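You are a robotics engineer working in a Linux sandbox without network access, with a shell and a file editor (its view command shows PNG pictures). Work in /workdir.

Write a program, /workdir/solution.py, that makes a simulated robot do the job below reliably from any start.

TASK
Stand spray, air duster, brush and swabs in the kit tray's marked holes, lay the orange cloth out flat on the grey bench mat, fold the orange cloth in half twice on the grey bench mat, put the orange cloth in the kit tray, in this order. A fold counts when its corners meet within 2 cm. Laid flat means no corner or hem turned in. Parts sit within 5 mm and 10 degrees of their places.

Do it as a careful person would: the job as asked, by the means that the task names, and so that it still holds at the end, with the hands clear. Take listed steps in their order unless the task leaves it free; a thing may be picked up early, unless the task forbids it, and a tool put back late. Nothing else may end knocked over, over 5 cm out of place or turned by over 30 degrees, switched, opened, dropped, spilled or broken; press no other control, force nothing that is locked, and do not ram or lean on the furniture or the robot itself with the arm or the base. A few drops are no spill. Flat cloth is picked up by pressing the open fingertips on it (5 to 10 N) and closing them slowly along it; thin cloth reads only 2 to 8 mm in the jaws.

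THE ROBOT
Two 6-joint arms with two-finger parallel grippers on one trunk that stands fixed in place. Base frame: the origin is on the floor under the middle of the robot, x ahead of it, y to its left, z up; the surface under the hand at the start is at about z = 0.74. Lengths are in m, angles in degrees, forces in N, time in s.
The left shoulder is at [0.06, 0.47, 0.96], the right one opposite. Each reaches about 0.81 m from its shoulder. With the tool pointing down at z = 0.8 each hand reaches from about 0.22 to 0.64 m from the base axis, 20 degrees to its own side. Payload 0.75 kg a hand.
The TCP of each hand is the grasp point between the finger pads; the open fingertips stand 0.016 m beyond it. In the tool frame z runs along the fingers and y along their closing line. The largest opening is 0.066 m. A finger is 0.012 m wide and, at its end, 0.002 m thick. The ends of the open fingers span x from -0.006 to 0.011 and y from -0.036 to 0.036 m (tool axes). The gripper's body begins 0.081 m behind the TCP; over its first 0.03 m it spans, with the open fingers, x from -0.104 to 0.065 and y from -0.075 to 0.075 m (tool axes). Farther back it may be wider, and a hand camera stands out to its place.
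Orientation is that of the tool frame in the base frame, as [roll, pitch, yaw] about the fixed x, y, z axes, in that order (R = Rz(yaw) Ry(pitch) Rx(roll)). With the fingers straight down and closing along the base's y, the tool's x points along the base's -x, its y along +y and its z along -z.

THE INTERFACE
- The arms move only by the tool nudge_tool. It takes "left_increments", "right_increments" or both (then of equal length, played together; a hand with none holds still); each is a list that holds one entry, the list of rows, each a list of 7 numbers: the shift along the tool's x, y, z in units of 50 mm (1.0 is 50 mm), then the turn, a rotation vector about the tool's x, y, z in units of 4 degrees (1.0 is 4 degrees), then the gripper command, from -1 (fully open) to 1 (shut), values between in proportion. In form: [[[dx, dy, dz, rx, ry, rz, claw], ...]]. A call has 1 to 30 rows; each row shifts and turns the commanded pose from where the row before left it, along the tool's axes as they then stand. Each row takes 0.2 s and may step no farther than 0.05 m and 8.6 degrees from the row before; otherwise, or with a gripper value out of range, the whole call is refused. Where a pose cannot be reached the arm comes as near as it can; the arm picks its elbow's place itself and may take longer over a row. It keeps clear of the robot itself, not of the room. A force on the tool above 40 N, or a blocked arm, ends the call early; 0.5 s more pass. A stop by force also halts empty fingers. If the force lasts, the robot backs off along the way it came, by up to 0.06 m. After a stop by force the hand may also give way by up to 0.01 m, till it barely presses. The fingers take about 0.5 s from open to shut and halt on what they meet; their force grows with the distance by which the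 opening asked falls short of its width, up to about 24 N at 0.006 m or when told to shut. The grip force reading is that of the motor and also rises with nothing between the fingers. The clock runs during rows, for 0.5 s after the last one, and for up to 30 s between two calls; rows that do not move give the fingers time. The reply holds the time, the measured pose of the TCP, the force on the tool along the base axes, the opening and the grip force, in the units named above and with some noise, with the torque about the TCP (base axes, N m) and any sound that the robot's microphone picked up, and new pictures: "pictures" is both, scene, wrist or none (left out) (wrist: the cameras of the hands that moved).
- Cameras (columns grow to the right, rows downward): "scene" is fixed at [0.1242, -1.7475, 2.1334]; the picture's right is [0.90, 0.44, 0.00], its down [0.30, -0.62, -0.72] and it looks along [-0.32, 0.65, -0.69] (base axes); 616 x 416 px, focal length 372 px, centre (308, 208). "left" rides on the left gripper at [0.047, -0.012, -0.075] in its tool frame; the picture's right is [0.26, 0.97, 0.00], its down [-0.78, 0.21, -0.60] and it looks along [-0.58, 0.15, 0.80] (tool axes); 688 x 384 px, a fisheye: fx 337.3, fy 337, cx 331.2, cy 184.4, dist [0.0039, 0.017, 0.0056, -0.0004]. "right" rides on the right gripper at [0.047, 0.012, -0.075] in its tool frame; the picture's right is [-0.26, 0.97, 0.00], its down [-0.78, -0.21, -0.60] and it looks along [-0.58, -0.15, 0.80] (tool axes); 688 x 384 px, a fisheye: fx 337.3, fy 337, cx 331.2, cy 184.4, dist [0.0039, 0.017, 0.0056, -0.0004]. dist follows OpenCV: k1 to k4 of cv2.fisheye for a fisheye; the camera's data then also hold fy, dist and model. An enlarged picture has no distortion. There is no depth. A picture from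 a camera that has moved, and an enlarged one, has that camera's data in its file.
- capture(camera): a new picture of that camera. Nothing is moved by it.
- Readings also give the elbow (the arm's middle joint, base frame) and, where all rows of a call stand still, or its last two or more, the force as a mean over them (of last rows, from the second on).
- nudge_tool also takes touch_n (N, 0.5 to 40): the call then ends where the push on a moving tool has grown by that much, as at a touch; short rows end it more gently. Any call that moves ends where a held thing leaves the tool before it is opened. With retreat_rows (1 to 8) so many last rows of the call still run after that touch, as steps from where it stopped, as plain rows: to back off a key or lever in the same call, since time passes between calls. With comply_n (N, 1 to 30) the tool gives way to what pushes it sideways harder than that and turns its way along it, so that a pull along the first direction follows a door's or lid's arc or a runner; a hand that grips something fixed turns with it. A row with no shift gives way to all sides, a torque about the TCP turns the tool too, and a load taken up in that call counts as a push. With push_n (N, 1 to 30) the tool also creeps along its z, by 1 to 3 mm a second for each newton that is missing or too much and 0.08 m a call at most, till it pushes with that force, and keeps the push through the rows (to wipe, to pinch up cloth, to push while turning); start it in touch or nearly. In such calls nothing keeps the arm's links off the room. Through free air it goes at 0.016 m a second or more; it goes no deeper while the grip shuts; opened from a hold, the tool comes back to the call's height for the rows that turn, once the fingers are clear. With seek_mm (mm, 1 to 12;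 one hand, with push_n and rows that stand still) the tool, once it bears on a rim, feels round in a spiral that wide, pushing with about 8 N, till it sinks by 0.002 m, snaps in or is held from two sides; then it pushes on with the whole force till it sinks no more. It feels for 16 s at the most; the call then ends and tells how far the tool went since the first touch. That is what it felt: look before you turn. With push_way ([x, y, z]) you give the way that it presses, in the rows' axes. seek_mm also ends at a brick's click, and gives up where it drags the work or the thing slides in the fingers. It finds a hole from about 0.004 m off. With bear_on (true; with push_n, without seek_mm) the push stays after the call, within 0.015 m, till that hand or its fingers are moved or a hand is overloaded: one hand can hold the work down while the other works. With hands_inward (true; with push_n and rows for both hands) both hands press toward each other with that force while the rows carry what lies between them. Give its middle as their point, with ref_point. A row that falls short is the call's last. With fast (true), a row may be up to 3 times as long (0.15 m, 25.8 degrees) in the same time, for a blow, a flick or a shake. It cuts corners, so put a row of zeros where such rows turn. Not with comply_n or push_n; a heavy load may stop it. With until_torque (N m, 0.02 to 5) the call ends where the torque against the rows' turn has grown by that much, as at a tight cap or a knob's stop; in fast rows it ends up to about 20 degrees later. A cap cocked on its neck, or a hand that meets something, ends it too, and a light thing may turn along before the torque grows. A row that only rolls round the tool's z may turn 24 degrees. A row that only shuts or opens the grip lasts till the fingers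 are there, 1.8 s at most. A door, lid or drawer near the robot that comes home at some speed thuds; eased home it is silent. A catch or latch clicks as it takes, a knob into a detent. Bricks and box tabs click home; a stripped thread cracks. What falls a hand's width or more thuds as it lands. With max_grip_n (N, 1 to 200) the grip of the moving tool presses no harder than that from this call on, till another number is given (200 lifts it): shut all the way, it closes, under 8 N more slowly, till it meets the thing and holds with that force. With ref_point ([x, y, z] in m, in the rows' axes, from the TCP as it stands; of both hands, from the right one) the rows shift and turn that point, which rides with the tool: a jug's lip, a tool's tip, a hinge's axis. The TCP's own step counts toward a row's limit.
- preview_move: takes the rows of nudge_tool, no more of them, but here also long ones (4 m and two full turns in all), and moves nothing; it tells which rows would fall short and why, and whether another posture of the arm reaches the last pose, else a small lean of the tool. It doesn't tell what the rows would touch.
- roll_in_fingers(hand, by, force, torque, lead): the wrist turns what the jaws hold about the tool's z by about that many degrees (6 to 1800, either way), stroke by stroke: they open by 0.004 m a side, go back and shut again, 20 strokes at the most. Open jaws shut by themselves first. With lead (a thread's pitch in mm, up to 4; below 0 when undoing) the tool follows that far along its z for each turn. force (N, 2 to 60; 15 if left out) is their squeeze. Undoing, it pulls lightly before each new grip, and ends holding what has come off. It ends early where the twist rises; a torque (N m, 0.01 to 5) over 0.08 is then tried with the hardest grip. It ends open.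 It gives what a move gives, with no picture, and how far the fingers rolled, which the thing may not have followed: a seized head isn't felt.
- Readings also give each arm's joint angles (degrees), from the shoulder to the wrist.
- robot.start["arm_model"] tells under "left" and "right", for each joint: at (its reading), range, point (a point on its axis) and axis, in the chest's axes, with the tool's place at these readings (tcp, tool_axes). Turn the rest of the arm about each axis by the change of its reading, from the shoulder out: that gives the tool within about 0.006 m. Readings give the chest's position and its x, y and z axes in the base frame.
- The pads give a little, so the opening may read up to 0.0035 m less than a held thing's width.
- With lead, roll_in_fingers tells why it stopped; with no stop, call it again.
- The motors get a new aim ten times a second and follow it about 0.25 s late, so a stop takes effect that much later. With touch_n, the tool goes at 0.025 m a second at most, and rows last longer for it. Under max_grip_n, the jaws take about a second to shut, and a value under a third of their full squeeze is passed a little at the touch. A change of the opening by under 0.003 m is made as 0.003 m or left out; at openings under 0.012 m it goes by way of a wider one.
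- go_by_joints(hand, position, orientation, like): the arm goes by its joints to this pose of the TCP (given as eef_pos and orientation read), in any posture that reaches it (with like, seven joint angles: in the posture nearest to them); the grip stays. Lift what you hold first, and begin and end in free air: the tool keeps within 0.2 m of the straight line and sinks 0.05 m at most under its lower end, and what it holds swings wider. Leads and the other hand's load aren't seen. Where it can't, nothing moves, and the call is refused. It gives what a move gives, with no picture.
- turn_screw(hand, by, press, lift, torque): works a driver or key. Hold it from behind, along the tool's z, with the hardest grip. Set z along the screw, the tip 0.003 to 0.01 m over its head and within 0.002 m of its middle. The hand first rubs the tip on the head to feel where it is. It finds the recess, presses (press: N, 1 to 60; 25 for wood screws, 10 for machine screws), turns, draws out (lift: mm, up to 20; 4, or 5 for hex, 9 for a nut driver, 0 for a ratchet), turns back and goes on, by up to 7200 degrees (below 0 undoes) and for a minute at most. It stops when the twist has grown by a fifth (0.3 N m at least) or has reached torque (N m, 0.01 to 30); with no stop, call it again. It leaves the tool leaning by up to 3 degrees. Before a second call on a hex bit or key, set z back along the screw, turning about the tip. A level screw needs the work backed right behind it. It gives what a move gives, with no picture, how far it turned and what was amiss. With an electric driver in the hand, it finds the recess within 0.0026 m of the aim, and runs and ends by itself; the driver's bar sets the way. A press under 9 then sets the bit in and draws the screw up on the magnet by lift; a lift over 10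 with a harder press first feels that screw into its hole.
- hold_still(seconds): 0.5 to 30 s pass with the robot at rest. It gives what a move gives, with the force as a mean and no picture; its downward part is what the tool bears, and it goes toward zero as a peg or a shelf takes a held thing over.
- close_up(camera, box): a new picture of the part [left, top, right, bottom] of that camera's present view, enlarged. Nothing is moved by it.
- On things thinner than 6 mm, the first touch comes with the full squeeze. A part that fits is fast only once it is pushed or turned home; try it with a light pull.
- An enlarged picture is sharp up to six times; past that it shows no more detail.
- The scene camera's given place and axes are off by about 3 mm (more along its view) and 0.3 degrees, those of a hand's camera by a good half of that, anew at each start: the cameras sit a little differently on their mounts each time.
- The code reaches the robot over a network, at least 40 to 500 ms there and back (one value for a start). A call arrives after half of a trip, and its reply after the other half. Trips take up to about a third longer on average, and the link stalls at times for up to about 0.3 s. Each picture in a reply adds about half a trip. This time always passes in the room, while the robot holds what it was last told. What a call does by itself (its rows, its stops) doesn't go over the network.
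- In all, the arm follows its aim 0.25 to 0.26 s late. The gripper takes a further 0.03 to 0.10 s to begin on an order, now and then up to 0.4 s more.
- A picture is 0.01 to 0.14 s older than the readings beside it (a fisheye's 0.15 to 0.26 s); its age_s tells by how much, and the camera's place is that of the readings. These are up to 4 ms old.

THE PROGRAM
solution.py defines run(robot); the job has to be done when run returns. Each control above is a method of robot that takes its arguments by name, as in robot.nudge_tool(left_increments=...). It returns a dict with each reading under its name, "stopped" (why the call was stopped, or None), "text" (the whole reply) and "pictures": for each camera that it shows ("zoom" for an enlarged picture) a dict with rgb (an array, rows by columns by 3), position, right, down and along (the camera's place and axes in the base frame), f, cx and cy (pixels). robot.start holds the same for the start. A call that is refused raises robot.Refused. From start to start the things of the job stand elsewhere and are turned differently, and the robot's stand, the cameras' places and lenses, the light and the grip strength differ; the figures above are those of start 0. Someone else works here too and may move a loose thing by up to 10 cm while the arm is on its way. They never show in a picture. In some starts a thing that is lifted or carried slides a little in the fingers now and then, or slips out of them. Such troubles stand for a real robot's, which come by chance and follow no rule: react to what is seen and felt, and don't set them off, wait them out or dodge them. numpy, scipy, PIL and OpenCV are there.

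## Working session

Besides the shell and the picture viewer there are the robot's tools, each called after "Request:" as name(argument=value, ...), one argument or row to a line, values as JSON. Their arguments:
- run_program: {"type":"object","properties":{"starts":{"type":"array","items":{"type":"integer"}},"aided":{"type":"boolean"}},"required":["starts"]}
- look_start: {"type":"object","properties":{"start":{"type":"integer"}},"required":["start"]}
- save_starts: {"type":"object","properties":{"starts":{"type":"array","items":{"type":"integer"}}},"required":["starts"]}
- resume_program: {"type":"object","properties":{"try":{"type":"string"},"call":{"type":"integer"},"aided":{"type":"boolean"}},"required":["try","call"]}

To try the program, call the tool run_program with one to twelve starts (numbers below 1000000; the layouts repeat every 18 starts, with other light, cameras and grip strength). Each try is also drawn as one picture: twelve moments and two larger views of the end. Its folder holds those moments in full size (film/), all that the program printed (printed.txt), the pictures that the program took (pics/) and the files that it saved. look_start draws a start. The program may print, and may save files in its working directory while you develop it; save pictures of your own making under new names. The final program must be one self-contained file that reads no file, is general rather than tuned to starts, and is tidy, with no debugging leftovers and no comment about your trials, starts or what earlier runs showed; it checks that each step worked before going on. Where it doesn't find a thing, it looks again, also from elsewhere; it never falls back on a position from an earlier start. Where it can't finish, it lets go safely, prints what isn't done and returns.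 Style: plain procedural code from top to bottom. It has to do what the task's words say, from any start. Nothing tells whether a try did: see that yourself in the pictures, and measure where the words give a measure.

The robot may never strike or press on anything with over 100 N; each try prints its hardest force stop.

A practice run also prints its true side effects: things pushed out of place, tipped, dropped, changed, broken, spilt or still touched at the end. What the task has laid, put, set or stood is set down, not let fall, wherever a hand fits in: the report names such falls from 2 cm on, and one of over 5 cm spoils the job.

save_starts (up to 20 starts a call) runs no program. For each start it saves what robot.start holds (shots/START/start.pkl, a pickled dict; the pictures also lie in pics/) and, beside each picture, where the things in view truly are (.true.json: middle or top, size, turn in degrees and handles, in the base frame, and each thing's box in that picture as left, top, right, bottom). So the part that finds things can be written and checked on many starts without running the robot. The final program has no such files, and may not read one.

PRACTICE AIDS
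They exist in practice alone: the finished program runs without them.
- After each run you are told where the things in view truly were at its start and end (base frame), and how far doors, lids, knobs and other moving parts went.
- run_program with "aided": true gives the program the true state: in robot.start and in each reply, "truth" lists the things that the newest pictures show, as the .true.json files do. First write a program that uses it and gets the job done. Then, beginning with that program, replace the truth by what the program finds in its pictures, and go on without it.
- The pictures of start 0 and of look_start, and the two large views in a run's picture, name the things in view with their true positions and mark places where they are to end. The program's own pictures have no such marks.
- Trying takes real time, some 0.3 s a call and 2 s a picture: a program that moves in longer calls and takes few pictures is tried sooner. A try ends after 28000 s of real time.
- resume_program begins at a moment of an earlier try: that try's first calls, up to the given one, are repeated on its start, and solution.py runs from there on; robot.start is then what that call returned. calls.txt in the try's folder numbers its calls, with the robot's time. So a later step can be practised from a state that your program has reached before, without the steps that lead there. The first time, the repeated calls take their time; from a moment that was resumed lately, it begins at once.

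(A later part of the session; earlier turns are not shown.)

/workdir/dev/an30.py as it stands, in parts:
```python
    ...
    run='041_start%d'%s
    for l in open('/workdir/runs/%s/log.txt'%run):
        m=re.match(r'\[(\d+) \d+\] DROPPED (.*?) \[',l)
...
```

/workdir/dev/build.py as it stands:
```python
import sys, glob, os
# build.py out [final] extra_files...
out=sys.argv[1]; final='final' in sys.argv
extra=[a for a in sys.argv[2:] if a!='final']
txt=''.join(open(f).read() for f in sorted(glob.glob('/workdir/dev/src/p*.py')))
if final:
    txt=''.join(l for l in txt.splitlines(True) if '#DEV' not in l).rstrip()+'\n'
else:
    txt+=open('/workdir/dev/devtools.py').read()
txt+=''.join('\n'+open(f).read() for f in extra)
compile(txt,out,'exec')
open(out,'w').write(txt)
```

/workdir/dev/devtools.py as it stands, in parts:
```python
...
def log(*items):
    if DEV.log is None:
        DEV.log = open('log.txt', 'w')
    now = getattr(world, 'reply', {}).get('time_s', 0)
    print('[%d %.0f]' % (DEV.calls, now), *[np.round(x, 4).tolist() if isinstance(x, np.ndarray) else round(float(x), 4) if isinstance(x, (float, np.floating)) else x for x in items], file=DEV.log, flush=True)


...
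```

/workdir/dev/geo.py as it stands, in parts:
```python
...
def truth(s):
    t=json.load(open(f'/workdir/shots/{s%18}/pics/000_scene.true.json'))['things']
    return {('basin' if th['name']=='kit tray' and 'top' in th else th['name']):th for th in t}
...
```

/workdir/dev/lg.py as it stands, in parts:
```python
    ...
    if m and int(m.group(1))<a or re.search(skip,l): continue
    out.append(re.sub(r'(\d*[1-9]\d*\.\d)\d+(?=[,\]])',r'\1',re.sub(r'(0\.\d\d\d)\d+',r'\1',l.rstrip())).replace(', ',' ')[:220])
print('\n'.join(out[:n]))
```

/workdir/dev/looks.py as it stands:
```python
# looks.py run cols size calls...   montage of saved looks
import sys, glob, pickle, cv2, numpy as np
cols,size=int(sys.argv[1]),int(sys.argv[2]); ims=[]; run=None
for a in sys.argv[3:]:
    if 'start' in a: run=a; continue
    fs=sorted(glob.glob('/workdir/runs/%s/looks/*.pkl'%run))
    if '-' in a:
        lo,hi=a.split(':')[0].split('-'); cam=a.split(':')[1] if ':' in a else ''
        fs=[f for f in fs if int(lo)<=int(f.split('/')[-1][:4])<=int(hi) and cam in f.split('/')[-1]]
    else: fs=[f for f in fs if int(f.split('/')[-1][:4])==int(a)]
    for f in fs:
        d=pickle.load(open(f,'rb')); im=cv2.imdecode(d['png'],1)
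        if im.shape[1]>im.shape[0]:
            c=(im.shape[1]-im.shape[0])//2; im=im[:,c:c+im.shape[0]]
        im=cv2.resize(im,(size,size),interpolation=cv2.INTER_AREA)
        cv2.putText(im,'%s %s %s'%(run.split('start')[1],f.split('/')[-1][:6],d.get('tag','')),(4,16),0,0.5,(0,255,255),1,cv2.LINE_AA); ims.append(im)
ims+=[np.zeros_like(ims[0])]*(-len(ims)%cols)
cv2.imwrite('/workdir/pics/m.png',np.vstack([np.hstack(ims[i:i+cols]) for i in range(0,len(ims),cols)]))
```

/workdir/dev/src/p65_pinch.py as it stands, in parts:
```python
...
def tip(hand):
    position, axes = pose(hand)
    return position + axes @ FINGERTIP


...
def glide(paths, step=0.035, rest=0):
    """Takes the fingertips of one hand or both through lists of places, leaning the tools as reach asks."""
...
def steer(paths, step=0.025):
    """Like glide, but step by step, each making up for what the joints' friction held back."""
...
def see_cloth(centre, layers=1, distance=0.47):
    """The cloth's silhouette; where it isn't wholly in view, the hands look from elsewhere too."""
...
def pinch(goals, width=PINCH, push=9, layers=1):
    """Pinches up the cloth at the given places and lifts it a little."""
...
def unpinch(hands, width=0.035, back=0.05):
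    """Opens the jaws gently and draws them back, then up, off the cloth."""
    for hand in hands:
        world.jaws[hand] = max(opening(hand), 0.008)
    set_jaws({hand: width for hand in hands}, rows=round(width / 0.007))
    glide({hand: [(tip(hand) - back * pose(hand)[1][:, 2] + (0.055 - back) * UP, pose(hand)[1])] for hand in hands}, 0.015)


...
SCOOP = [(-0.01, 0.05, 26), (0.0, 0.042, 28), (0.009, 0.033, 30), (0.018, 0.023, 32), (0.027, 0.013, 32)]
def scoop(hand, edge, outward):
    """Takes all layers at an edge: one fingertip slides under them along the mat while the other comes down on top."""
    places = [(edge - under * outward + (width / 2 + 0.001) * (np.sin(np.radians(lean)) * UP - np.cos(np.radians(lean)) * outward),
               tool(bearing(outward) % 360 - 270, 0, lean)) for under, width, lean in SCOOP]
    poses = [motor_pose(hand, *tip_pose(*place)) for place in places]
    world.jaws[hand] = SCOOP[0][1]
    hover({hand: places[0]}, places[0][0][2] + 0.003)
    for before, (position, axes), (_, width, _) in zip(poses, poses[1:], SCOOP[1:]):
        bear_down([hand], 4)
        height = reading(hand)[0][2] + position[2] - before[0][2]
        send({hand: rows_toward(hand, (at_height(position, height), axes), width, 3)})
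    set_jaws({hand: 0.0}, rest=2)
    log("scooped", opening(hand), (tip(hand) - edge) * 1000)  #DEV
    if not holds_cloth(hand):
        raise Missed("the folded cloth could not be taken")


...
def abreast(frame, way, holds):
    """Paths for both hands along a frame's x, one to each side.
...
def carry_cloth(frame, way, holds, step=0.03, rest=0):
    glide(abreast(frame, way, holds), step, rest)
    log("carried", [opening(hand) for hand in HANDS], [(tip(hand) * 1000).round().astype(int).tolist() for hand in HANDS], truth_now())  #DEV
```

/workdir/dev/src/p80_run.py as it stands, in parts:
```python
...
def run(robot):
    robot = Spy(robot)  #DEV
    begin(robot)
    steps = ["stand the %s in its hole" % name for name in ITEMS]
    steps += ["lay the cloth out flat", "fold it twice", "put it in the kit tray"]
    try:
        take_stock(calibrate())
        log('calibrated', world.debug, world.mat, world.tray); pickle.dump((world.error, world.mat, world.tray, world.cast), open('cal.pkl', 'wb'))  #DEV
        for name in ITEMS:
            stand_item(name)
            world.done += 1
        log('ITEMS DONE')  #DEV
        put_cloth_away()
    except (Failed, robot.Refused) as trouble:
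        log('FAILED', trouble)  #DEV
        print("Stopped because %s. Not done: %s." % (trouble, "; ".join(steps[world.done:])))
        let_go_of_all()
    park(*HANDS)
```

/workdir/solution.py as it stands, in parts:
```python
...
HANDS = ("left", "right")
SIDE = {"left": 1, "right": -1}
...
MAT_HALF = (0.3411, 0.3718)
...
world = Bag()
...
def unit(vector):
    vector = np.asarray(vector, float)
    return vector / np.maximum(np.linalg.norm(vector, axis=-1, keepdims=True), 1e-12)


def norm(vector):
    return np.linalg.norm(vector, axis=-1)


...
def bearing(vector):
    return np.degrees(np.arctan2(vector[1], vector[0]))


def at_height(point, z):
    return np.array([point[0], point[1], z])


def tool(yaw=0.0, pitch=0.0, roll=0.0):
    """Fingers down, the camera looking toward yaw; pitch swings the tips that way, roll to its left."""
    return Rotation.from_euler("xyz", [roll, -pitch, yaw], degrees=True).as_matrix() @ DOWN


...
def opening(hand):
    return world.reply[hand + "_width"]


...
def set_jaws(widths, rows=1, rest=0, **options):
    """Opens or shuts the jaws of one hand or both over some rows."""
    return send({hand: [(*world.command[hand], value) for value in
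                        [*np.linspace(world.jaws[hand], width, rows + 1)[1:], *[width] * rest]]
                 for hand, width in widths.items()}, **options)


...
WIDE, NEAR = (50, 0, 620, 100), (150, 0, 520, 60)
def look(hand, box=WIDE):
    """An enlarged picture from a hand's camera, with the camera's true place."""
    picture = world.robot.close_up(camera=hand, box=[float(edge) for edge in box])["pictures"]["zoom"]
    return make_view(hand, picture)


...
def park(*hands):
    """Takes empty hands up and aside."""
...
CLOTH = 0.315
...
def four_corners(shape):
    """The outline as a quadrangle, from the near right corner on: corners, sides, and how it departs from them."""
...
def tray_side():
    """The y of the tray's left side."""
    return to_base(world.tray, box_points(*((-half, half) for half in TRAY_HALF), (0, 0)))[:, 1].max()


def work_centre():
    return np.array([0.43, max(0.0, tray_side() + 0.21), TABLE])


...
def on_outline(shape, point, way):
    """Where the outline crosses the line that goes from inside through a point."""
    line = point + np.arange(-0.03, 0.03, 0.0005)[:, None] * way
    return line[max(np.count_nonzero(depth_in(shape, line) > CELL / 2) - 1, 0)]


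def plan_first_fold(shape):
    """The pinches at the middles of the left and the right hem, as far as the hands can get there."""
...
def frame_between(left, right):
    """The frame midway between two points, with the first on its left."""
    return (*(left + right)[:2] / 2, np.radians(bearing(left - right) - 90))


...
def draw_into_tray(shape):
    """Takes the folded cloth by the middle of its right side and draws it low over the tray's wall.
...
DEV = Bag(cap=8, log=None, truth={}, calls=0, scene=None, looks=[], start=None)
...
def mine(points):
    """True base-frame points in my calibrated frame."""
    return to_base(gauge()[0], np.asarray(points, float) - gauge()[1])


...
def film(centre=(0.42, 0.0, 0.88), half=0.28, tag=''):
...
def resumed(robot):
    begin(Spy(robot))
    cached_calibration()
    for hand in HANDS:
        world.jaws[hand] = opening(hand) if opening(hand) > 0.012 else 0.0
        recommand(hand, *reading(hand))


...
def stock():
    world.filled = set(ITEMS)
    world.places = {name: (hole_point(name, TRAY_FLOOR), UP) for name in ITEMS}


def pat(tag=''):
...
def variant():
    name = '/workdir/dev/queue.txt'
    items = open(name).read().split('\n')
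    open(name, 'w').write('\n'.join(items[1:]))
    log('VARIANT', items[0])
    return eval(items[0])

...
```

```bash
cd /workdir; cat > dev/cl.py <<'E'
import sys,re
# cl.py run [regex-from] : cloth log, compact
frm=sys.argv[2] if len(sys.argv)>2 else 'ITEMS DONE'
skip=sys.argv[3] if len(sys.argv)>3 else r'\] (stroke|down|pinched|hems|STROKE) | cloth \['
on=False
for l in open('/workdir/runs/%s/log.txt'%sys.argv[1]):
    on = on or bool(re.search(frm,l))
    if not on or re.search(skip,l): continue
    l=re.sub(r'(\d*[1-9]\d*\.\d)\d+(?=[,\]])',r'\1',re.sub(r'(0\.\d\d\d)\d+',r'\1',l.rstrip())).replace(', ',' ')
    print(l[:190])
E
python3 dev/cl.py 079_start1 FLAT; echo; python3 dev/cl.py 079_start7 FLAT; echo; python3 dev/cl.py 079_start12 FLAT
```

```text
[296 396] FLAT
[303 406] STOP stopped in row 3 (right hand): the held thing left the tool; the commanded pose is now the measured one
[304 408] STOP stopped in row 1 (left hand): the held thing left the tool; the commanded pose is now the measured one
[308 414] held [[395 169 759] [386 -113 755]] ([[259 191 745] [245 -125 749] [526 -136 743] [536 179 743]] 0.92 0.773)
[309 416] carried [0.003 0.005] [[395 171 901] [383 -114 899]] ([[371 186 761] [382 -128 758] [396 -131 757] [385 180 759]] 0.09 0.915)
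[310 418] carried [0.003 0.005] [[513 220 916] [313 18 917]] ([[517 235 774] [293 15 775] [303 2 774] [522 224 773]] 0.09 0.932)
[311 422] carried [0.003 0.005] [[564 210 910] [282 207 911]] ([[578 225 770] [264 212 774] [264 201 767] [577 215 769]] 0.08 0.926)
[312 427] carried [0.003 0.005] [[562 22 761] [279 20 751]] ([[582 155 750] [265 163 751] [263 160 745] [579 151 744]] 0.48 0.781)
[318 443] SEEN cover 0.51 mid [421 87] sides [318 129 317 154] diag [350 344] bends [85 82 65 69] dent 3 bulge 14 turn 0
[318 443]   TRUE 0.51 top 0.783 sides [317 4 316 5] diag [319 314] [[582 155 750] [265 163 751] [263 160 745] [579 151 744]]
[318 443] widths [0.161 0.163 0.147]
[318 443] FOLDED1 True
[318 443] STRIP upper-lower near [2 3 6] far [3 4 6]
[318 443] sides [0.425 0.005 0.74] [0.426 0.168 0.74]
[328 456] hem before -0.005
[343 473] hem after -0.02 ([[575 154 750] [272 161 751] [269 158 744] [576 149 744]] 0.48 0.783)
[349 479] slid [-0.256 -0.346 7.9]
[351 480] lower 1 [-0.418 0.038 2.8] [-5.2 3.9 8.9] ([[571 155 750] [273 161 751] [270 157 744] [575 149 744]] 0.48 0.783)
[362 495] STOP stopped in row 4 (right hand): the held thing left the tool; the commanded pose is now the measured one
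[363 497] STOP stopped in row 3 (right hand): the held thing left the tool; the commanded pose is now the measured one
[368 505] held [0.005 0.003] [[427 135 745] [418 12 755]] ([[563 147 750] [285 157 751] [284 156 744] [570 145 744]] 0.45 0.784)
[369 508] carried [0.005 0.003] [[424 138 925] [415 7 913]] ([[456 158 797] [394 152 786] [413 157 780] [442 160 784]] 0.15 0.941)
[370 510] carried [0.005 0.003] [[584 105 945] [585 -24 937]] ([[604 128 819] [561 111 802] [580 122 799] [590 131 805]] 0.11 0.959)
[374 514] PAT steer K [576 115 754] x [-6 -26 22 9] y [1 -15 4 10] z [8 8 27 15] SPREAD 52 0.12 0.907 tips [[570 105 895] [571 -24 894]]
[382 523] PAT steer K [562 115 757] x [7 -22 5 9] y [2 -15 5 9] z [6 3 31 27] SPREAD 39 0.25 0.795 tips [[442 103 784] [441 -26 776]]
[384 525] PAT steer K [544 116 750] x [4 -5 -2 2] y [3 -16 3 10] z [3 3 25 11] SPREAD 27 0.26 0.78 tips [[407 104 761] [413 -25 762]]
[385 526] PAT steer K [525 120 749] x [2 6 -7 0] y [4 -19 4 11] z [3 3 20 11] SPREAD 30 0.26 0.781 tips [[385 106 752] [399 -25 756]]
[387 528] PAT steer K [500 123 748] x [2 12 -13 0] y [5 -21 5 11] z [3 3 17 11] SPREAD 36 0.27 0.782 tips [[359 107 745] [373 -24 751]]
[388 529] PAT steer K [481 125 748] x [1 13 -14 -1] y [5 -21 5 11] z [3 3 17 11] SPREAD 38 0.27 0.781 tips [[340 107 746] [357 -24 749]]
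[394 540] SEEN cover 0.26 mid [419 45] sides [148 167 151 150] diag [216 219] bends [56 77 75 65] dent 0 bulge 7 turn 6
[394 540]   TRUE 0.27 top 0.772 sides [37 27 6 16] diag [16 33] [[467 129 757] [494 104 743] [483 129 743] [482 135 751]] SPREAD 37
[394 540] PAT mat K [481 124 748] x [1 13 -15 0] y [5 -20 5 11] z [3 3 17 11] SPREAD 36 0.27 0.772 tips [[412 133 984] [414 -56 981]]
[394 540] FOLDED2 True True
[410 558] STOP stopped in row 3 (right hand): the held thing left the tool; the commanded pose is now the measured one
[411 561] scooped 0.009 [2.8 31.1 6.7]
[411 561] PAT scooped K [481 125 749] x [2 13 -14 0] y [5 -22 5 11] z [3 3 18 12] SPREAD 38 0.25 0.783 tips [[318 302 1027] [428 -6 747]]
[415 566] PAT steer K [488 88 750] x [3 8 -13 3] y [4 -20 6 9] z [3 3 21 12] SPREAD 33 0.25 0.793 tips [[318 302 1027] [401 -24 763]]
[419 570] PAT steer K [459 -17 750] x [5 -4 -8 7] y [2 -22 12 7] z [3 3 20 12] SPREAD 34 0.24 0.802 tips [[318 302 1027] [330 -69 776]]
[422 573] PAT steer K [415 -86 748] x [4 -2 -8 7] y [3 -25 13 9] z [3 3 17 10] SPREAD 38 0.21 0.846 tips [[318 302 1027] [312 -139 826]]
[426 577] PAT steer K [392 -139 748] x [4 2 -11 4] y [2 -17 7 8] z [3 3 18 9] SPREAD 27 0.2 0.855 tips [[318 302 1027] [313 -230 834]]
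[429 580] PAT steer K [385 -192 757] x [5 0 -12 6] y [3 -13 5 6] z [11 7 29 20] SPREAD 22 0.21 0.838 tips [[318 302 1027] [315 -290 821]]
[431 582] PAT steer K [383 -202 755] x [5 0 -12 6] y [2 -13 5 5] z [9 7 26 19] SPREAD 21 0.24 0.81 tips [[318 302 1027] [313 -320 789]]
[433 585] PAT steer K [380 -213 756] x [5 1 -12 5] y [3 -11 3 6] z [10 7 27 20] SPREAD 19 0.25 0.793 tips [[318 302 1027] [315 -342 761]]
[438 591] SEEN cover 0.28 mid [310 -285] sides [151 158 157 158] diag [220 221] bends [61 68 74 46] dent 0 bulge 12 turn 0
[438 591]   TRUE 0.27 top 0.777 sides [20 15 3 18] diag [17 18] [[368 -209 766] [381 -224 747] [385 -210 750] [386 -207 759]] SPREAD 20
[438 591] END True True

[426 644] FLAT
[434 655] STOP stopped in row 5 (left hand): the held thing left the tool; the commanded pose is now the measured one
[436 667] held [[432 159 760] [434 -121 755]] ([[296 -138 747] [573 -138 748] [570 174 743] [292 178 745]] 0.91 0.772)
[437 669] carried [0.004 0.005] [[431 164 899] [431 -122 898]] ([[411 -137 759] [428 -138 757] [437 171 754] [426 174 753]] 0.09 0.914)
[438 672] carried [0.004 0.005] [[513 221 917] [313 18 916]] ([[285 21 777] [298 10 775] [524 220 772] [521 226 770]] 0.09 0.932)
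[439 676] carried [0.004 0.005] [[564 211 912] [282 207 911]] ([[261 222 775] [263 204 773] [575 198 767] [576 210 766]] 0.09 0.929)
[440 680] carried [0.004 0.005] [[562 25 759] [278 22 751]] ([[264 164 753] [262 160 743] [579 154 743] [581 166 750]] 0.5 0.776)
[446 692] SEEN cover 0.51 mid [425 92] sides [319 145 318 146] diag [350 350] bends [83 100 78 75] dent 3 bulge 10 turn 0
[446 692]   TRUE 0.51 top 0.774 sides [4 317 12 317] diag [315 319] [[264 163 753] [262 159 743] [579 153 743] [581 165 750]]
[446 692] widths [0.157 0.161 0.161]
[446 692] FOLDED1 True
[446 692] STRIP upper-lower near [2 4 10] far [2 12 7]
[446 692] sides [0.425 0.011 0.74] [0.424 0.172 0.74]
[456 706] hem before -0.004
[471 724] hem after -0.016 ([[268 163 755] [264 159 743] [575 153 743] [571 161 751]] 0.5 0.774)
[477 730] slid [-0.737 -0.313 7.8]
[480 733] lower 1 [-0.333 -0.336 2.6] [-5.2 3.8 9.6] ([[272 164 756] [265 159 743] [575 152 743] [567 161 751]] 0.49 0.774)
[493 752] held [0.004 0.003] [[427 143 745] [417 17 751]] ([[287 161 757] [283 161 743] [568 151 744] [557 150 751]] 0.47 0.773)
[494 754] carried [0.004 0.003] [[423 147 918] [413 12 912]] ([[383 155 792] [397 164 779] [455 148 776] [465 129 776]] 0.15 0.932)
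[495 757] carried [0.004 0.003] [[585 107 936] [584 -24 931]] ([[541 108 808] [552 121 796] [607 118 794] [604 95 795]] 0.12 0.952)
[498 760] PAT steer K [577 104 756] x [-23 -36 27 31] y [12 -3 -17 7] z [11 22 16 15] SPREAD 67 0.13 0.913 tips [[570 107 895] [571 -26 896]]
[506 769] PAT steer K [560 113 745] x [0 -27 18 8] y [2 4 -16 10] z [3 3 7 8] SPREAD 49 0.25 0.805 tips [[444 103 788] [441 -27 776]]
[508 771] PAT steer K [539 112 746] x [-2 -21 15 7] y [3 7 -20 10] z [3 3 9 7] SPREAD 44 0.26 0.779 tips [[406 106 759] [410 -27 761]]
[509 772] PAT steer K [519 118 748] x [-1 -17 14 5] y [2 4 -18 11] z [5 3 15 8] SPREAD 38 0.26 0.78 tips [[385 108 752] [398 -27 755]]
[511 774] PAT steer K [496 119 754] x [-2 -8 9 0] y [3 3 -17 12] z [11 3 26 16] SPREAD 30 0.26 0.782 tips [[358 108 746] [372 -26 751]]
[512 775] PAT steer K [480 120 755] x [-3 -3 8 -1] y [3 1 -16 12] z [12 3 28 17] SPREAD 29 0.25 0.783 tips [[341 106 746] [357 -26 750]]
[518 791] SEEN cover 0.26 mid [420 45] sides [144 159 153 156] diag [214 219] bends [57 60 68 82] dent 1 bulge 13 turn 7
[518 791]   TRUE 0.26 top 0.782 sides [3 9 28 20] diag [12 21] [[476 121 743] [478 123 749] [481 132 753] [488 105 765]] SPREAD 28
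[518 791] PAT mat K [481 120 752] x [-2 -4 7 0] y [3 1 -15 12] z [9 3 25 13] SPREAD 28 0.26 0.782 tips [[413 132 977] [414 -56 981]]
[518 791] FOLDED2 True True
[537 814] scooped 0.016 [0.128 27.9 6.9]
[537 814] PAT scooped K [482 117 755] x [-2 -6 7 1] y [2 2 -16 11] z [12 4 28 17] SPREAD 27 0.25 0.792 tips [[320 300 1023] [432 -9 747]]
[540 818] PAT steer K [493 79 750] x [0 -9 5 5] y [2 6 -17 10] z [6 3 21 11] SPREAD 27 0.24 0.801 tips [[320 300 1023] [426 -37 758]]
[542 820] PAT steer K [510 23 750] x [0 -10 4 7] y [1 6 -16 8] z [7 3 19 13] SPREAD 26 0.23 0.828 tips [[320 300 1023] [432 -80 775]]
[545 824] PAT steer K [509 -89 754] x [0 -10 1 8] y [-3 6 -9 5] z [10 3 32 10] SPREAD 17 0.19 0.878 tips [[319 300 1023] [413 -148 826]]
[549 828] PAT steer K [504 -171 762] x [1 -10 1 9] y [-1 2 -8 7] z [19 7 44 19] SPREAD 19 0.19 0.887 tips [[319 301 1023] [411 -239 835]]
[552 832] PAT steer K [503 -227 755] x [1 -11 0 9] y [-3 6 -10 7] z [11 7 29 14] SPREAD 20 0.2 0.87 tips [[319 301 1023] [411 -300 819]]
[554 834] PAT steer K [504 -238 754] x [1 -11 1 9] y [-2 7 -13 7] z [10 7 24 16] SPREAD 23 0.23 0.84 tips [[319 301 1023] [413 -327 789]]
[556 836] PAT steer K [503 -250 755] x [1 -10 -1 10] y [-1 10 -15 6] z [11 7 24 17] SPREAD 26 0.24 0.809 tips [[319 301 1023] [411 -350 763]]
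[561 847] SEEN cover 0.28 mid [423 -296] sides [154 164 158 162] diag [215 235] bends [49 69 75 80] dent 5 bulge 12 turn -15
[561 847]   TRUE 0.27 top 0.783 sides [15 11 24 27] diag [20 15] [[494 -240 747] [505 -250 750] [514 -244 757] [503 -265 763]] SPREAD 27
[561 847] END True False

[291 425] FLAT
[299 437] STOP stopped in row 2 (left hand): the held thing left the tool; the commanded pose is now the measured one
[301 447] held [[373 151 760] [390 -131 758]] ([[511 174 747] [233 160 746] [254 -156 743] [532 -137 743]] 0.92 0.773)
[302 450] carried [0.005 0.005] [[372 154 900] [388 -133 899]] ([[384 168 758] [368 167 756] [385 -147 758] [395 -142 756]] 0.09 0.913)
[303 452] carried [0.005 0.005] [[514 204 915] [313 0 915]] ([[535 199 772] [525 211 771] [292 -1 773] [300 -2 771]] 0.09 0.93)
[304 456] carried [0.005 0.005] [[565 192 911] [280 187 910]] ([[578 180 769] [577 196 767] [261 200 771] [268 191 767]] 0.08 0.925)
[305 460] carried [0.005 0.005] [[562 7 758] [277 4 752]] ([[578 136 743] [577 149 754] [260 149 748] [262 144 743]] 0.49 0.778)
[311 472] SEEN cover 0.52 mid [420 76] sides [321 137 319 156] diag [355 349] bends [86 80 78 85] dent 1 bulge 12 turn 1
[311 472]   TRUE 0.49 top 0.78 sides [13 317 5 316] diag [318 315] [[578 136 743] [577 149 754] [260 149 748] [262 144 743]]
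[311 472] widths [0.161 0.161 0.157]
[311 472] FOLDED1 True
[311 472] STRIP upper-lower near [-2 5 5] far [-1 13 11]
[311 472] sides [0.422 -0.004 0.74] [0.421 0.157 0.74]
[322 487] hem before -0.003
[336 505] hem after -0.016 ([[577 135 743] [569 146 754] [265 148 748] [263 144 743]] 0.49 0.781)
[342 511] slid [-0.724 0.365 8.0]
[345 514] lower 1 [-0.093 0.310 2.7] [-4.6 3.9 8.7] ([[576 135 743] [565 146 753] [268 147 749] [264 144 744]] 0.49 0.781)
[358 536] held [0.006 0.003] [[424 128 744] [414 -1 757]] ([[567 135 743] [547 143 754] [280 144 749] [281 147 743]] 0.45 0.782)
[359 538] carried [0.004 0.003] [[419 131 917] [412 -3 914]] ([[436 138 773] [446 150 804] [396 145 792] [407 143 774]] 0.15 0.941)
[360 542] carried [0.004 0.003] [[585 107 936] [584 -27 941]] ([[593 110 793] [607 121 821] [560 108 803] [570 114 793]] 0.12 0.958)
[363 544] PAT steer K [568 118 761] x [-15 -23 25 13] y [0 -7 8 -1] z [12 21 40 12] SPREAD 49 0.13 0.916 tips [[569 108 895] [570 -27 895]]
[371 554] PAT steer K [550 122 754] x [7 -27 2 18] y [-1 -6 5 3] z [3 4 34 17] SPREAD 45 0.24 0.804 tips [[443 105 786] [439 -29 774]]
[373 556] PAT steer K [536 119 750] x [9 -12 -6 9] y [-1 -5 3 3] z [3 3 24 8] SPREAD 23 0.26 0.777 tips [[406 107 760] [410 -28 761]]
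[374 557] PAT steer K [515 122 750] x [8 -10 -8 9] y [0 -6 3 3] z [3 3 24 8] SPREAD 21 0.26 0.773 tips [[384 107 752] [396 -27 755]]
[376 560] PAT steer K [491 124 750] x [7 -6 -9 9] y [0 -6 3 3] z [3 3 25 8] SPREAD 18 0.26 0.776 tips [[359 108 747] [372 -27 751]]
[377 561] PAT steer K [472 126 750] x [7 -6 -10 8] y [1 -7 2 4] z [3 3 25 8] SPREAD 18 0.26 0.776 tips [[341 107 747] [357 -27 750]]
[383 575] SEEN cover 0.27 mid [412 44] sides [146 154 153 150] diag [208 219] bends [50 57 62 56] dent 0 bulge 14 turn 7
[383 575]   TRUE 0.27 top 0.779 sides [18 9 16 3] diag [18 17] [[480 129 748] [462 128 766] [465 119 743] [479 126 743]] SPREAD 18
[383 575] PAT mat K [472 126 750] x [7 -6 -10 8] y [1 -7 2 4] z [3 3 26 8] SPREAD 18 0.27 0.779 tips [[415 131 977] [416 -56 981]]
[383 575] FOLDED2 True True
[398 595] scooped 0.009 [-0.373 34.2 7.9]
[398 595] PAT scooped K [472 126 750] x [7 -6 -10 8] y [1 -7 2 4] z [3 3 26 8] SPREAD 18 0.25 0.779 tips [[318 302 1023] [427 -2 748]]
[401 599] PAT steer K [473 93 751] x [8 -5 -12 8] y [1 -1 -3 3] z [5 3 26 11] SPREAD 20 0.24 0.793 tips [[318 301 1023] [414 -36 759]]
[406 605] PAT steer K [470 -63 751] x [8 -4 -12 8] y [-1 0 1 0] z [6 3 25 11] SPREAD 20 0.23 0.808 tips [[318 302 1023] [383 -170 776]]
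[409 609] PAT steer K [453 -164 750] x [8 -5 -11 9] y [-4 -1 6 0] z [6 3 22 11] SPREAD 21 0.19 0.857 tips [[318 302 1023] [366 -239 825]]
[413 613] PAT steer K [440 -240 751] x [8 -4 -13 9] y [-4 -3 8 0] z [6 3 23 11] SPREAD 24 0.2 0.866 tips [[318 302 1023] [365 -330 835]]
[416 617] PAT steer K [439 -294 756] x [9 -3 -15 8] y [-4 -3 5 2] z [11 7 29 16] SPREAD 25 0.2 0.85 tips [[318 302 1023] [367 -390 819]]
[418 619] PAT steer K [438 -309 756] x [10 -2 -15 8] y [-3 -2 3 1] z [10 7 31 16] SPREAD 25 0.22 0.822 tips [[318 302 1024] [365 -420 790]]
[420 621] PAT steer K [435 -321 756] x [10 -2 -16 7] y [-2 1 0 0] z [10 7 30 16] SPREAD 25 0.24 0.792 tips [[318 302 1024] [366 -444 760]]
[425 628] SEEN cover 0.27 mid [363 -392] sides [151 157 165 145] diag [213 224] bends [47 84 73 42] dent 2 bulge 11 turn -4
[425 628]   TRUE 0.26 top 0.781 sides [24 14 11 2] diag [10 25] [[444 -321 756] [420 -321 770] [434 -320 747] [445 -323 750]] SPREAD 25
[425 628] END True True
```

```bash
cd /workdir; python3 dev/looks.py 7 280 079_start1 317-318:l 330-440 079_start7 445-446:l 460-565 079_start12 310-311:l 325-430; ls runs/079_start1/looks | tail -14
```

```text
0280_right.pkl
0295_left.pkl
0296_right.pkl
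0317_left.pkl
0318_right.pkl
0328_left.pkl
0343_left.pkl
0352_left.pkl
0371_scene.pkl
0389_left.pkl
0393_left.pkl
0394_right.pkl
0437_right.pkl
0438_scene.pkl
```

View /workdir/pics/m.png

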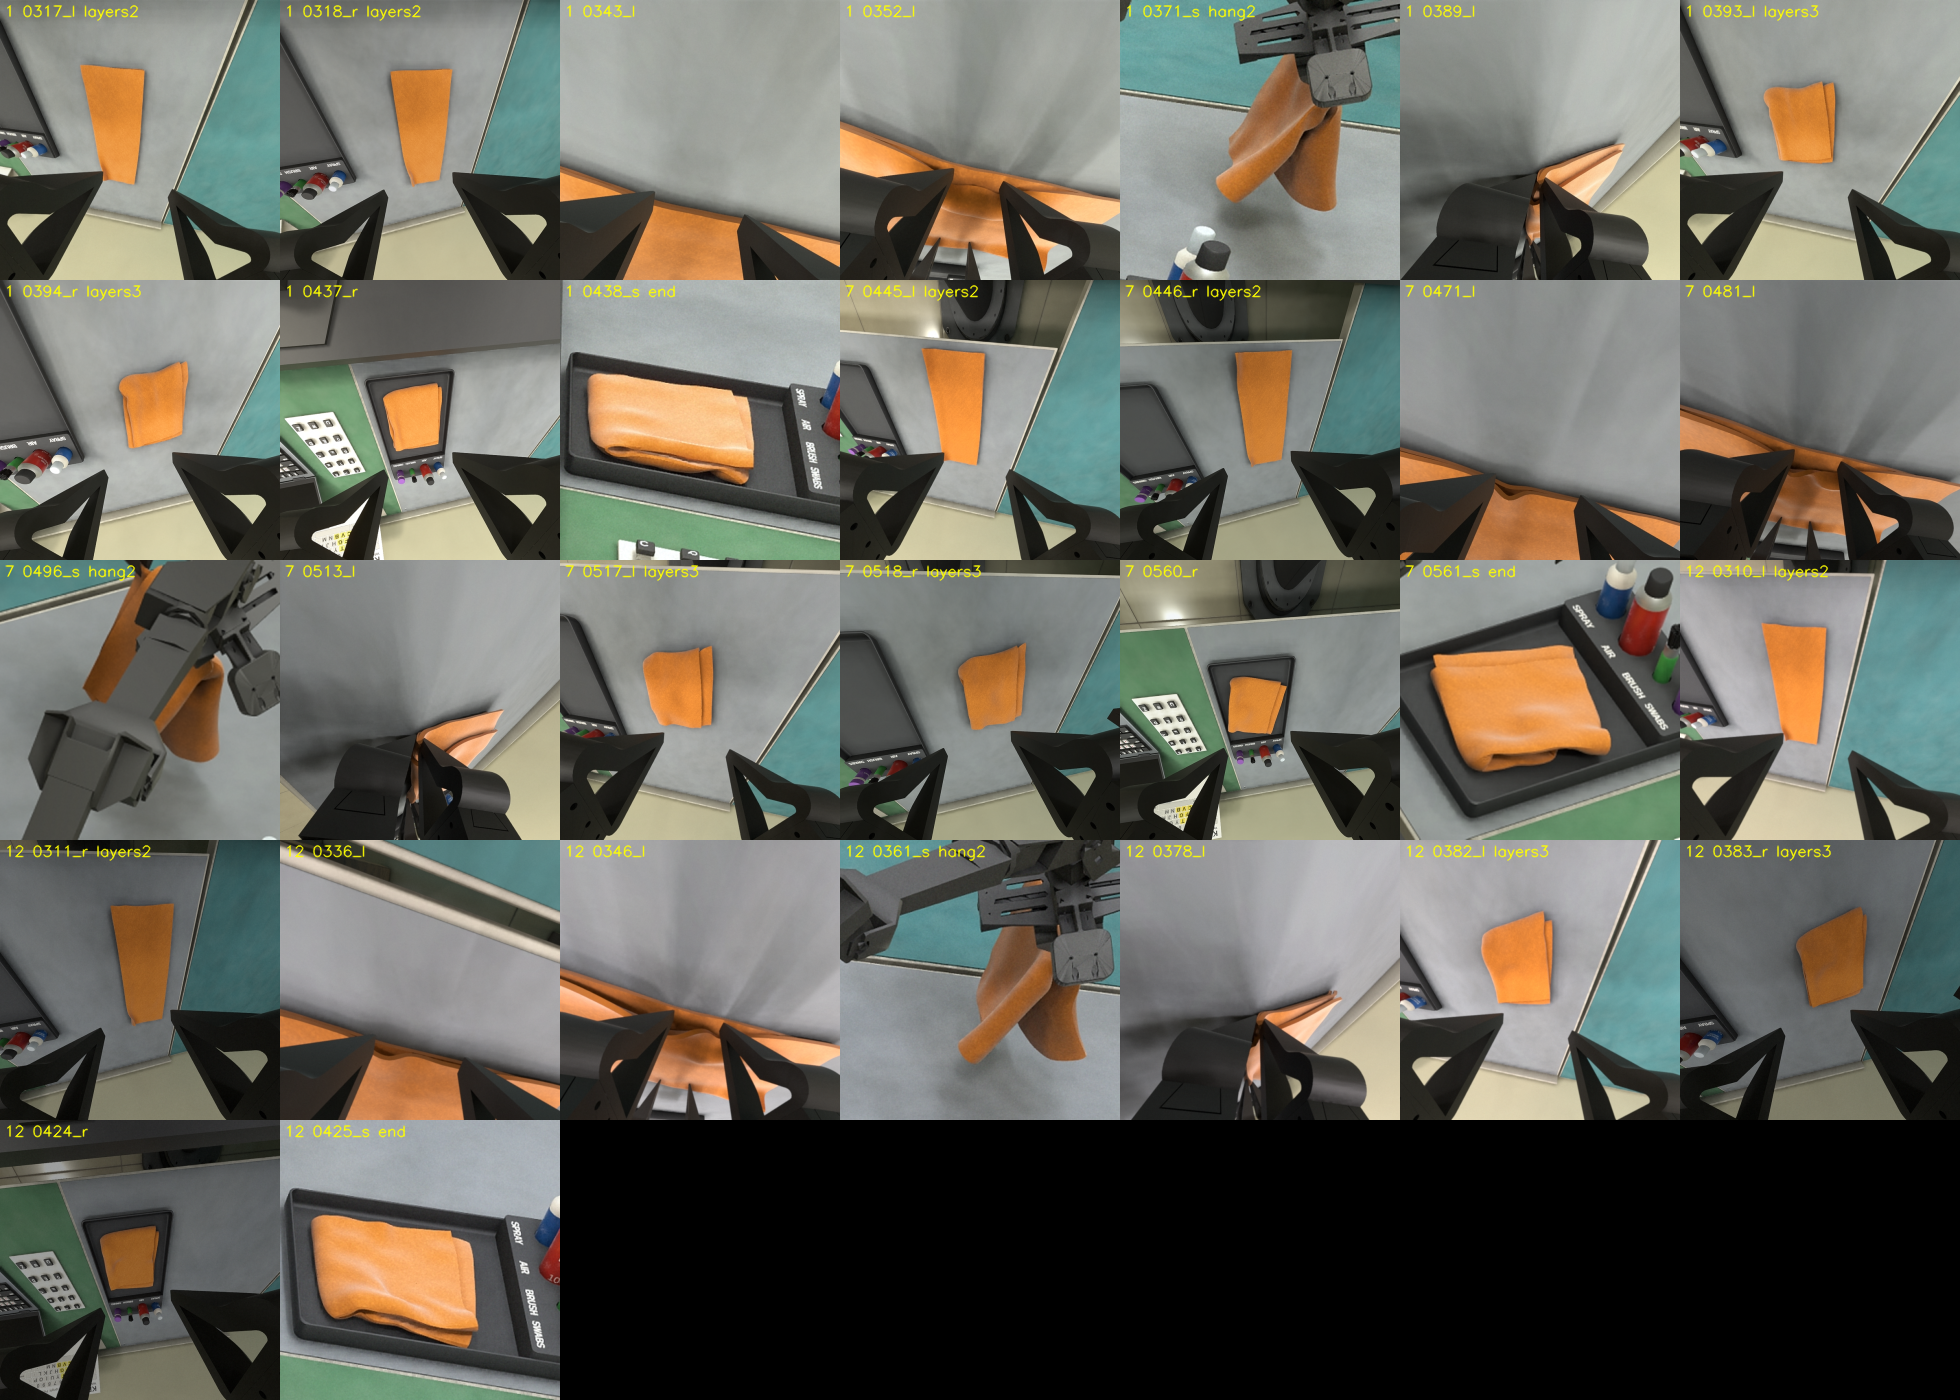

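```bash
cd /workdir
python3 - <<'E'
p='/workdir/dev/src/p65_pinch.py'; s=open(p).read()
s=s.replace("tool(bearing(outward) % 360 - 270, 0, lean)) for under, width, lean in SCOOP]","tool(bearing(outward * SIDE[hand]) - 90, 0, -SIDE[hand] * lean)) for under, width, lean in SCOOP]")
open(p,'w').write(s)
E
cat > dev/e37.py <<'E'
def order_y():
    t = DEV.truth.get('orange cloth')
    c = mine(t['own_corners']) * 1000
    o = np.argsort(c[:, 1]); right, left = o[:2], o[2:]
    right, left = right[np.argsort(c[right, 2])], left[np.argsort(c[left, 2])]
    log('STRIP upper-lower right', (c[right[1]] - c[right[0]]).round().astype(int), 'left', (c[left[1]] - c[left[0]]).round().astype(int))
    DEV.order = [right[0], right[1], left[1], left[0]]
    log('ORDER', [int(i) for i in DEV.order])


def first_trial(v):
    shape = see_cloth(work_centre())
    plan = plan_first_fold(shape)
    pinch(plan, 0.05)
    holds, half = {hand: tool(-90 * SIDE[hand], 8) for hand in HANDS}, CLOTH / 2 - 0.011
    carry_cloth(frame_between(*(plan[hand][0] for hand in HANDS)), [(0, 0.84, half, 0), (0, 0.91, half, 0)], holds, 0.025)
    there = (0.0, min(max(0.075, tray_side() + 0.255), world.mat[1] + MAT_HALF[1] - 0.175), 0.0)
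    carry_cloth(there, [(x, 0.935, half, 15) for x in (0.555, 0.535)], holds, 0.025)
    steer(abreast(there, [(x, z, half, pitch) for x, z, pitch in v['lay']], holds))
    unpinch(HANDS, 0.03, back=0.02)
    see_cloth((0.40, there[1]), 2, 0.42)
    order_y()


def direct_trial(v):
    shape = see_cloth((0.40, 0.08), 2, 0.42)
    order_y()
    hand, corners = 'left', four_corners(shape).corners
    share = v.get('share', 0.5)
    along = unit(corners[:2].sum(0) - corners[2:].sum(0))
    start = on_outline(shape, corners[3] + share * (corners[2] - corners[3]), -along)
    end = on_outline(shape, corners[0] + share * (corners[1] - corners[0]), along)
    log('ends', start, end)
    park('right')
    scoop(hand, start, -along)
    pat('scooped')
    yaw = bearing(-along) - 90
    length = norm(end - start)
    for back, z, roll in v['way']:
        steer({hand: [(at_height(end - back * along, z), tool(yaw, 0, roll))]}, 0.03)
        film(at_height(tip(hand), 0.78) + [0, 0.04, 0], 0.14)
    world.jaws[hand] = max(opening(hand), 0.008)
    set_jaws({hand: 0.03}, rows=3)
    look(hand, WIDE)
    pat('opened')
    for back, z, roll in v['off']:
        glide({hand: [(at_height(end - back * along, z), tool(yaw, 0, roll))]}, 0.015)
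    pat('released')
    see_cloth((0.39, end[1] + 0.08), 3, 0.34)
    film((0.39, end[1] + 0.07, 0.76), 0.12)
    pat('mat')


def run(robot):
    resumed(robot)
    stock()
    v = variant()
    if 'order' in v: DEV.order = v['order']
    if 'first' in v: first_trial(v['first'])
    if 'direct' in v: direct_trial(v['direct'])
    if 'stow' in v: draw_into_tray(see_cloth((0.39, 0.0), 3, 0.34))
E
cat > dev/queue.txt <<'E'
dict(first=dict(lay=[(0.52, 0.895, 15), (0.39, 0.775, 28), (0.355, 0.755, 30), (0.325, 0.748, 30)]), direct=dict(way=[(0.28, 0.77, -25), (0.23, 0.81, -20), (0.16, 0.83, -15), (0.09, 0.815, -10), (0.045, 0.785, -5), (0.025, 0.765, 0)], off=[(0.005, 0.775, 0), (-0.01, 0.82, 0)]))
E
python3 dev/build.py solution.py dev/e37.py;  python3 dev/cl.py 079_start11 | grep -v carried | cut -c1-170
```

```text
[271 336] ITEMS DONE
[275 342] SEEN cover 0.29 mid [390 117] sides [173 112 198 187] diag [250 217] bends [74 24 29 127] dent 33 bulge 21 turn 25
[275 342]   TRUE 0.3 top 0.809 sides [113 59 224 186] diag [147 166] [[267 151 750] [357 84 743] [344 26 777] [435 230 742]] SPREAD 224
[294 387] SEEN cover 0.63 mid [461 113] sides [237 283 255 210] diag [321 369] bends [48 70 35 81] dent 30 bulge 20 turn 3
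[294 387]   TRUE 0.63 top 0.778 sides [262 153 297 229] diag [369 295] [[311 219 748] [427 -16 756] [579 -35 743] [536 259 743]]
[312 426] SEEN cover 0.76 mid [379 89] sides [175 279 294 349] diag [337 432] bends [48 88 71 93] dent 24 bulge 42 turn -7
[312 426]   TRUE 0.75 top 0.764 sides [276 170 280 293] diag [430 251] [[242 270 750] [354 18 743] [495 -78 752] [527 200 743]]
[312 426] fetch left [0.498 0.194 0.74] [0.567 0.244 0.74]
[320 439] STOP stopped in row 6 (left hand): the held thing left the tool; the commanded pose is now the measured one
[328 455] SEEN cover 0.83 mid [421 121] sides [206 311 284 305] diag [371 410] bends [36 76 92 73] dent 8 bulge 38 turn -8
[328 455]   TRUE 0.83 top 0.774 sides [275 188 310 287] diag [413 324] [[299 287 745] [355 18 743] [528 -57 743] [583 248 746]]
[328 455] fetch left [0.551 0.243 0.74] [0.58 0.259 0.74]
[345 491] SEEN cover 0.83 mid [447 137] sides [222 311 275 305] diag [389 400] bends [71 57 84 78] dent 12 bulge 32 turn -13
[345 491]   TRUE 0.82 top 0.777 sides [288 202 310 272] diag [404 353] [[341 306 745] [353 18 743] [546 -43 743] [609 261 749]]
[353 501] STOP stopped in row 5 (left hand): the held thing left the tool; the commanded pose is now the measured one
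[354 504] STOP stopped in row 1 (left hand): the held thing left the tool; the commanded pose is now the measured one
[369 535] SEEN cover 0.85 mid [401 112] sides [236 315 291 312] diag [390 425] bends [72 73 67 96] dent 10 bulge 10 turn -9
[369 535]   TRUE 0.84 top 0.766 sides [315 187 317 291] diag [426 355] [[264 287 743] [315 -24 743] [496 -71 743] [551 241 743]]
[377 546] STOP stopped in row 2 (right hand): the held thing left the tool; the commanded pose is now the measured one
[378 547] STOP stopped in row 1 (right hand): the held thing left the tool; the commanded pose is now the measured one
[401 585] SEEN cover 0.79 mid [385 113] sides [213 318 278 311] diag [379 415] bends [76 78 73 89] dent 10 bulge 11 turn -12
[401 585]   TRUE 0.78 top 0.77 sides [316 143 317 253] diag [408 325] [[286 293 743] [331 -20 743] [463 -75 743] [532 235 743]]
[408 595] STOP stopped in row 5 (left hand): the held thing left the tool; the commanded pose is now the measured one
[412 601] STOP stopped in row 1 (left hand): the held thing left the tool; the commanded pose is now the measured one
[414 608] STOP stopped in row 4 (left hand): the held thing left the tool; the commanded pose is now the measured one
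[431 643] SEEN cover 0.72 mid [370 118] sides [177 317 245 323] diag [357 405] bends [79 84 70 65] dent 6 bulge 11 turn -12
[431 643]   TRUE 0.71 top 0.773 sides [301 107 317 221] diag [398 270] [[286 297 759] [370 8 743] [446 -68 743] [501 244 743]]
[448 677] SEEN cover 0.86 mid [446 128] sides [277 306 269 310] diag [403 420] bends [70 70 81 85] dent 20 bulge 12 turn 0
[448 677]   TRUE 0.85 top 0.768 sides [306 269 301 271] diag [415 397] [[315 282 743] [329 -24 743] [598 -22 743] [586 279 743]]
[448 677] FAILED the orange cloth could not be laid out flat
```

Request:
resume_program(
  try="079_start1",
  call=296,
  aided=true,
)

```text
start 1: the program ran to its end; ended at 497 s after 75 calls; force stops 0; side effects: none; picture: runs/080_start1/film.png
truly, at the start (base frame, m): screen spray bottle middle [0.314, 0.157, 0.795], turned 107.0 degrees; air duster can middle [0.245, 0.18, 0.802], turned -127.0 degrees; keyboard brush middle [0.448, 0.263, 0.788], turned -86.0 degrees; swab tube middle [0.531, 0.11, 0.783], turned 111.0 degrees; orange cloth middle [0.376, -0.032, 0.763], its own corners [[0.288, 0.024, 0.752], [0.365, -0.059, 0.742], [0.334, -0.094, 0.794], [0.448, 0.08, 0.743]], 27% lying open; grey bench mat top [0.484, -0.048, 0.74], turned -90.0 degrees; kit tray top [0.315, -0.29, 0.744], turned -90.0 degrees; kit tray middle [0.355, -0.29, 0.757], turned -90.0 degrees
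truly, at the end (base frame, m): screen spray bottle middle [0.473, -0.213, 0.799], turned 85.0 degrees; air duster can middle [0.472, -0.268, 0.806], turned -171.0 degrees; keyboard brush middle [0.472, -0.322, 0.792], turned 93.0 degrees; swab tube middle [0.472, -0.37, 0.787], turned -18.0 degrees; orange cloth middle [0.395, -0.005, 0.753], its own corners [[0.469, -0.065, 0.762], [0.468, -0.083, 0.743], [0.468, -0.085, 0.748], [0.466, -0.082, 0.762]], 26% lying open; grey bench mat top [0.484, -0.048, 0.74], turned -90.0 degrees; kit tray top [0.315, -0.29, 0.744], turned -90.0 degrees; kit tray middle [0.355, -0.29, 0.757], turned -90.0 degrees
```

```bash
cd /workdir; python3 dev/cl.py 080_start1 VARIANT | cut -c1-170; python3 dev/looks.py 6 320 080_start1 30-200
```

```text
[2 398] VARIANT dict(first=dict(lay=[(0.52 0.895 15) (0.39 0.775 28) (0.355 0.755 30) (0.325 0.748 30)]) direct=dict(way=[(0.28 0.77 -25) (0.23 0.81 -20) (0.16 0.83 -15) 
[5 400] SEEN cover 1.03 mid [399 28] sides [314 317 315 315] diag [447 445] bends [78 73 70 85] dent 3 bulge 8 turn -2
[5 400]   TRUE 1.0 top 0.75 sides [315 316 317 318] diag [448 448] [[241 192 746] [230 -123 750] [546 -136 743] [559 181 743]]
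[13 420] carried [0.005 0.004] [[393 172 893] [382 -115 890]] ([[380 186 750] [386 -126 749] [400 -129 750] [388 181 751]] 0.08 0.907)
[14 422] carried [0.005 0.004] [[530 221 916] [529 -66 924]] ([[512 231 773] [524 -82 784] [538 -85 784] [519 228 775]] 0.08 0.939)
[16 424] PAT steer K [518 77 754] x [-11 1 13 -3] y [157 -153 -157 154] z [12 14 16 14] SPREAD 314 0.08 0.911 tips [[520 223 896] [519 -66 896]]
[24 433] PAT steer K [510 78 744] x [-8 0 5 2] y [156 -154 -158 156] z [3 3 7 5] SPREAD 314 0.44 0.798 tips [[391 225 776] [393 -68 784]]
[26 435] PAT steer K [496 77 745] x [-2 -4 1 4] y [157 -155 -158 157] z [3 3 8 7] SPREAD 315 0.5 0.77 tips [[356 225 755] [356 -68 755]]
[28 438] PAT steer K [469 78 746] x [-1 0 0 1] y [158 -157 -158 157] z [3 3 9 8] SPREAD 316 0.51 0.758 tips [[324 225 746] [326 -69 745]]
[33 450] SEEN cover 0.52 mid [394 78] sides [151 316 157 314] diag [351 350] bends [78 78 73 76] dent 0 bulge 6 turn 0
[33 450]   TRUE 0.51 top 0.767 sides [315 1 315 1] diag [316 314] [[468 236 743] [469 -79 743] [469 -80 749] [469 235 748]]
[33 450] STRIP upper-lower right [0 -1 6] left [1 -1 5]
[33 450] ORDER [1 2 3 0]
[36 452] SEEN cover 0.52 mid [394 78] sides [151 316 155 315] diag [351 351] bends [78 78 73 77] dent 0 bulge 6 turn 0
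[36 452]   TRUE 0.51 top 0.767 sides [315 1 315 1] diag [316 314] [[468 236 743] [469 -79 743] [469 -80 749] [469 235 748]]
[36 452] STRIP upper-lower right [0 -1 6] left [1 -1 5]
[36 452] ORDER [1 2 3 0]
[36 452] ends [0.392 0.238 0.74] [0.393 -0.082 0.74]
[46 472] scooped 0.006 [0.918 -31.9 4.9]
[46 472] PAT scooped K [464 76 746] x [5 5 -4 -5] y [-155 -156 155 156] z [3 9 8 3] SPREAD 313 0.49 0.766 tips [[393 207 745] [320 -303 1017]]
[48 475] PAT steer K [461 76 751] x [8 8 -8 -8] y [-155 -156 155 156] z [3 9 19 13] SPREAD 313 0.48 0.776 tips [[388 200 762] [320 -303 1017]]
[52 478] PAT steer K [466 45 783] x [3 3 -3 -3] y [-124 -125 122 127] z [3 9 86 74] SPREAD 252 0.41 0.826 tips [[393 148 809] [320 -303 1017]]
[56 481] PAT steer K [468 -4 788] x [1 1 -1 -1] y [-76 -77 76 76] z [3 9 97 83] SPREAD 153 0.34 0.844 tips [[394 77 830] [320 -303 1017]]
[60 485] PAT steer K [468 -38 780] x [1 1 -1 -1] y [-41 -42 41 42] z [3 9 80 66] SPREAD 85 0.29 0.829 tips [[394 7 814] [320 -303 1018]]
[63 487] PAT steer K [467 -64 766] x [2 2 -3 -1] y [-15 -16 12 20] z [3 9 52 40] SPREAD 36 0.27 0.801 tips [[394 -37 785] [320 -302 1018]]
[65 488] PAT steer K [467 -72 760] x [1 1 -3 0] y [-7 -8 2 14] z [3 9 37 30] SPREAD 22 0.26 0.796 tips [[395 -56 765] [320 -302 1018]]
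[68 490] PAT opened K [468 -75 754] x [1 1 -1 0] y [-5 -6 -4 14] z [3 8 24 23] SPREAD 20 0.26 0.796 tips [[396 -58 764] [320 -302 1018]]
[70 493] PAT released K [468 -75 754] x [0 0 -2 1] y [-4 -6 -3 14] z [3 8 22 22] SPREAD 20 0.26 0.796 tips [[390 -84 792] [320 -302 1018]]
[73 496] SEEN cover 0.27 mid [396 -1] sides [156 157 157 149] diag [224 213] bends [70 66 67 66] dent 0 bulge 7 turn 0
[73 496]   TRUE 0.26 top 0.796 sides [18 2 4 17] diag [20 2] [[470 -61 762] [469 -79 743] [469 -81 748] [467 -78 762]] SPREAD 20
[74 496] PAT mat K [468 -75 754] x [0 0 -2 1] y [-4 -6 -3 14] z [3 8 22 22] SPREAD 20 0.26 0.796 tips [[371 95 967] [368 -102 975]]
```

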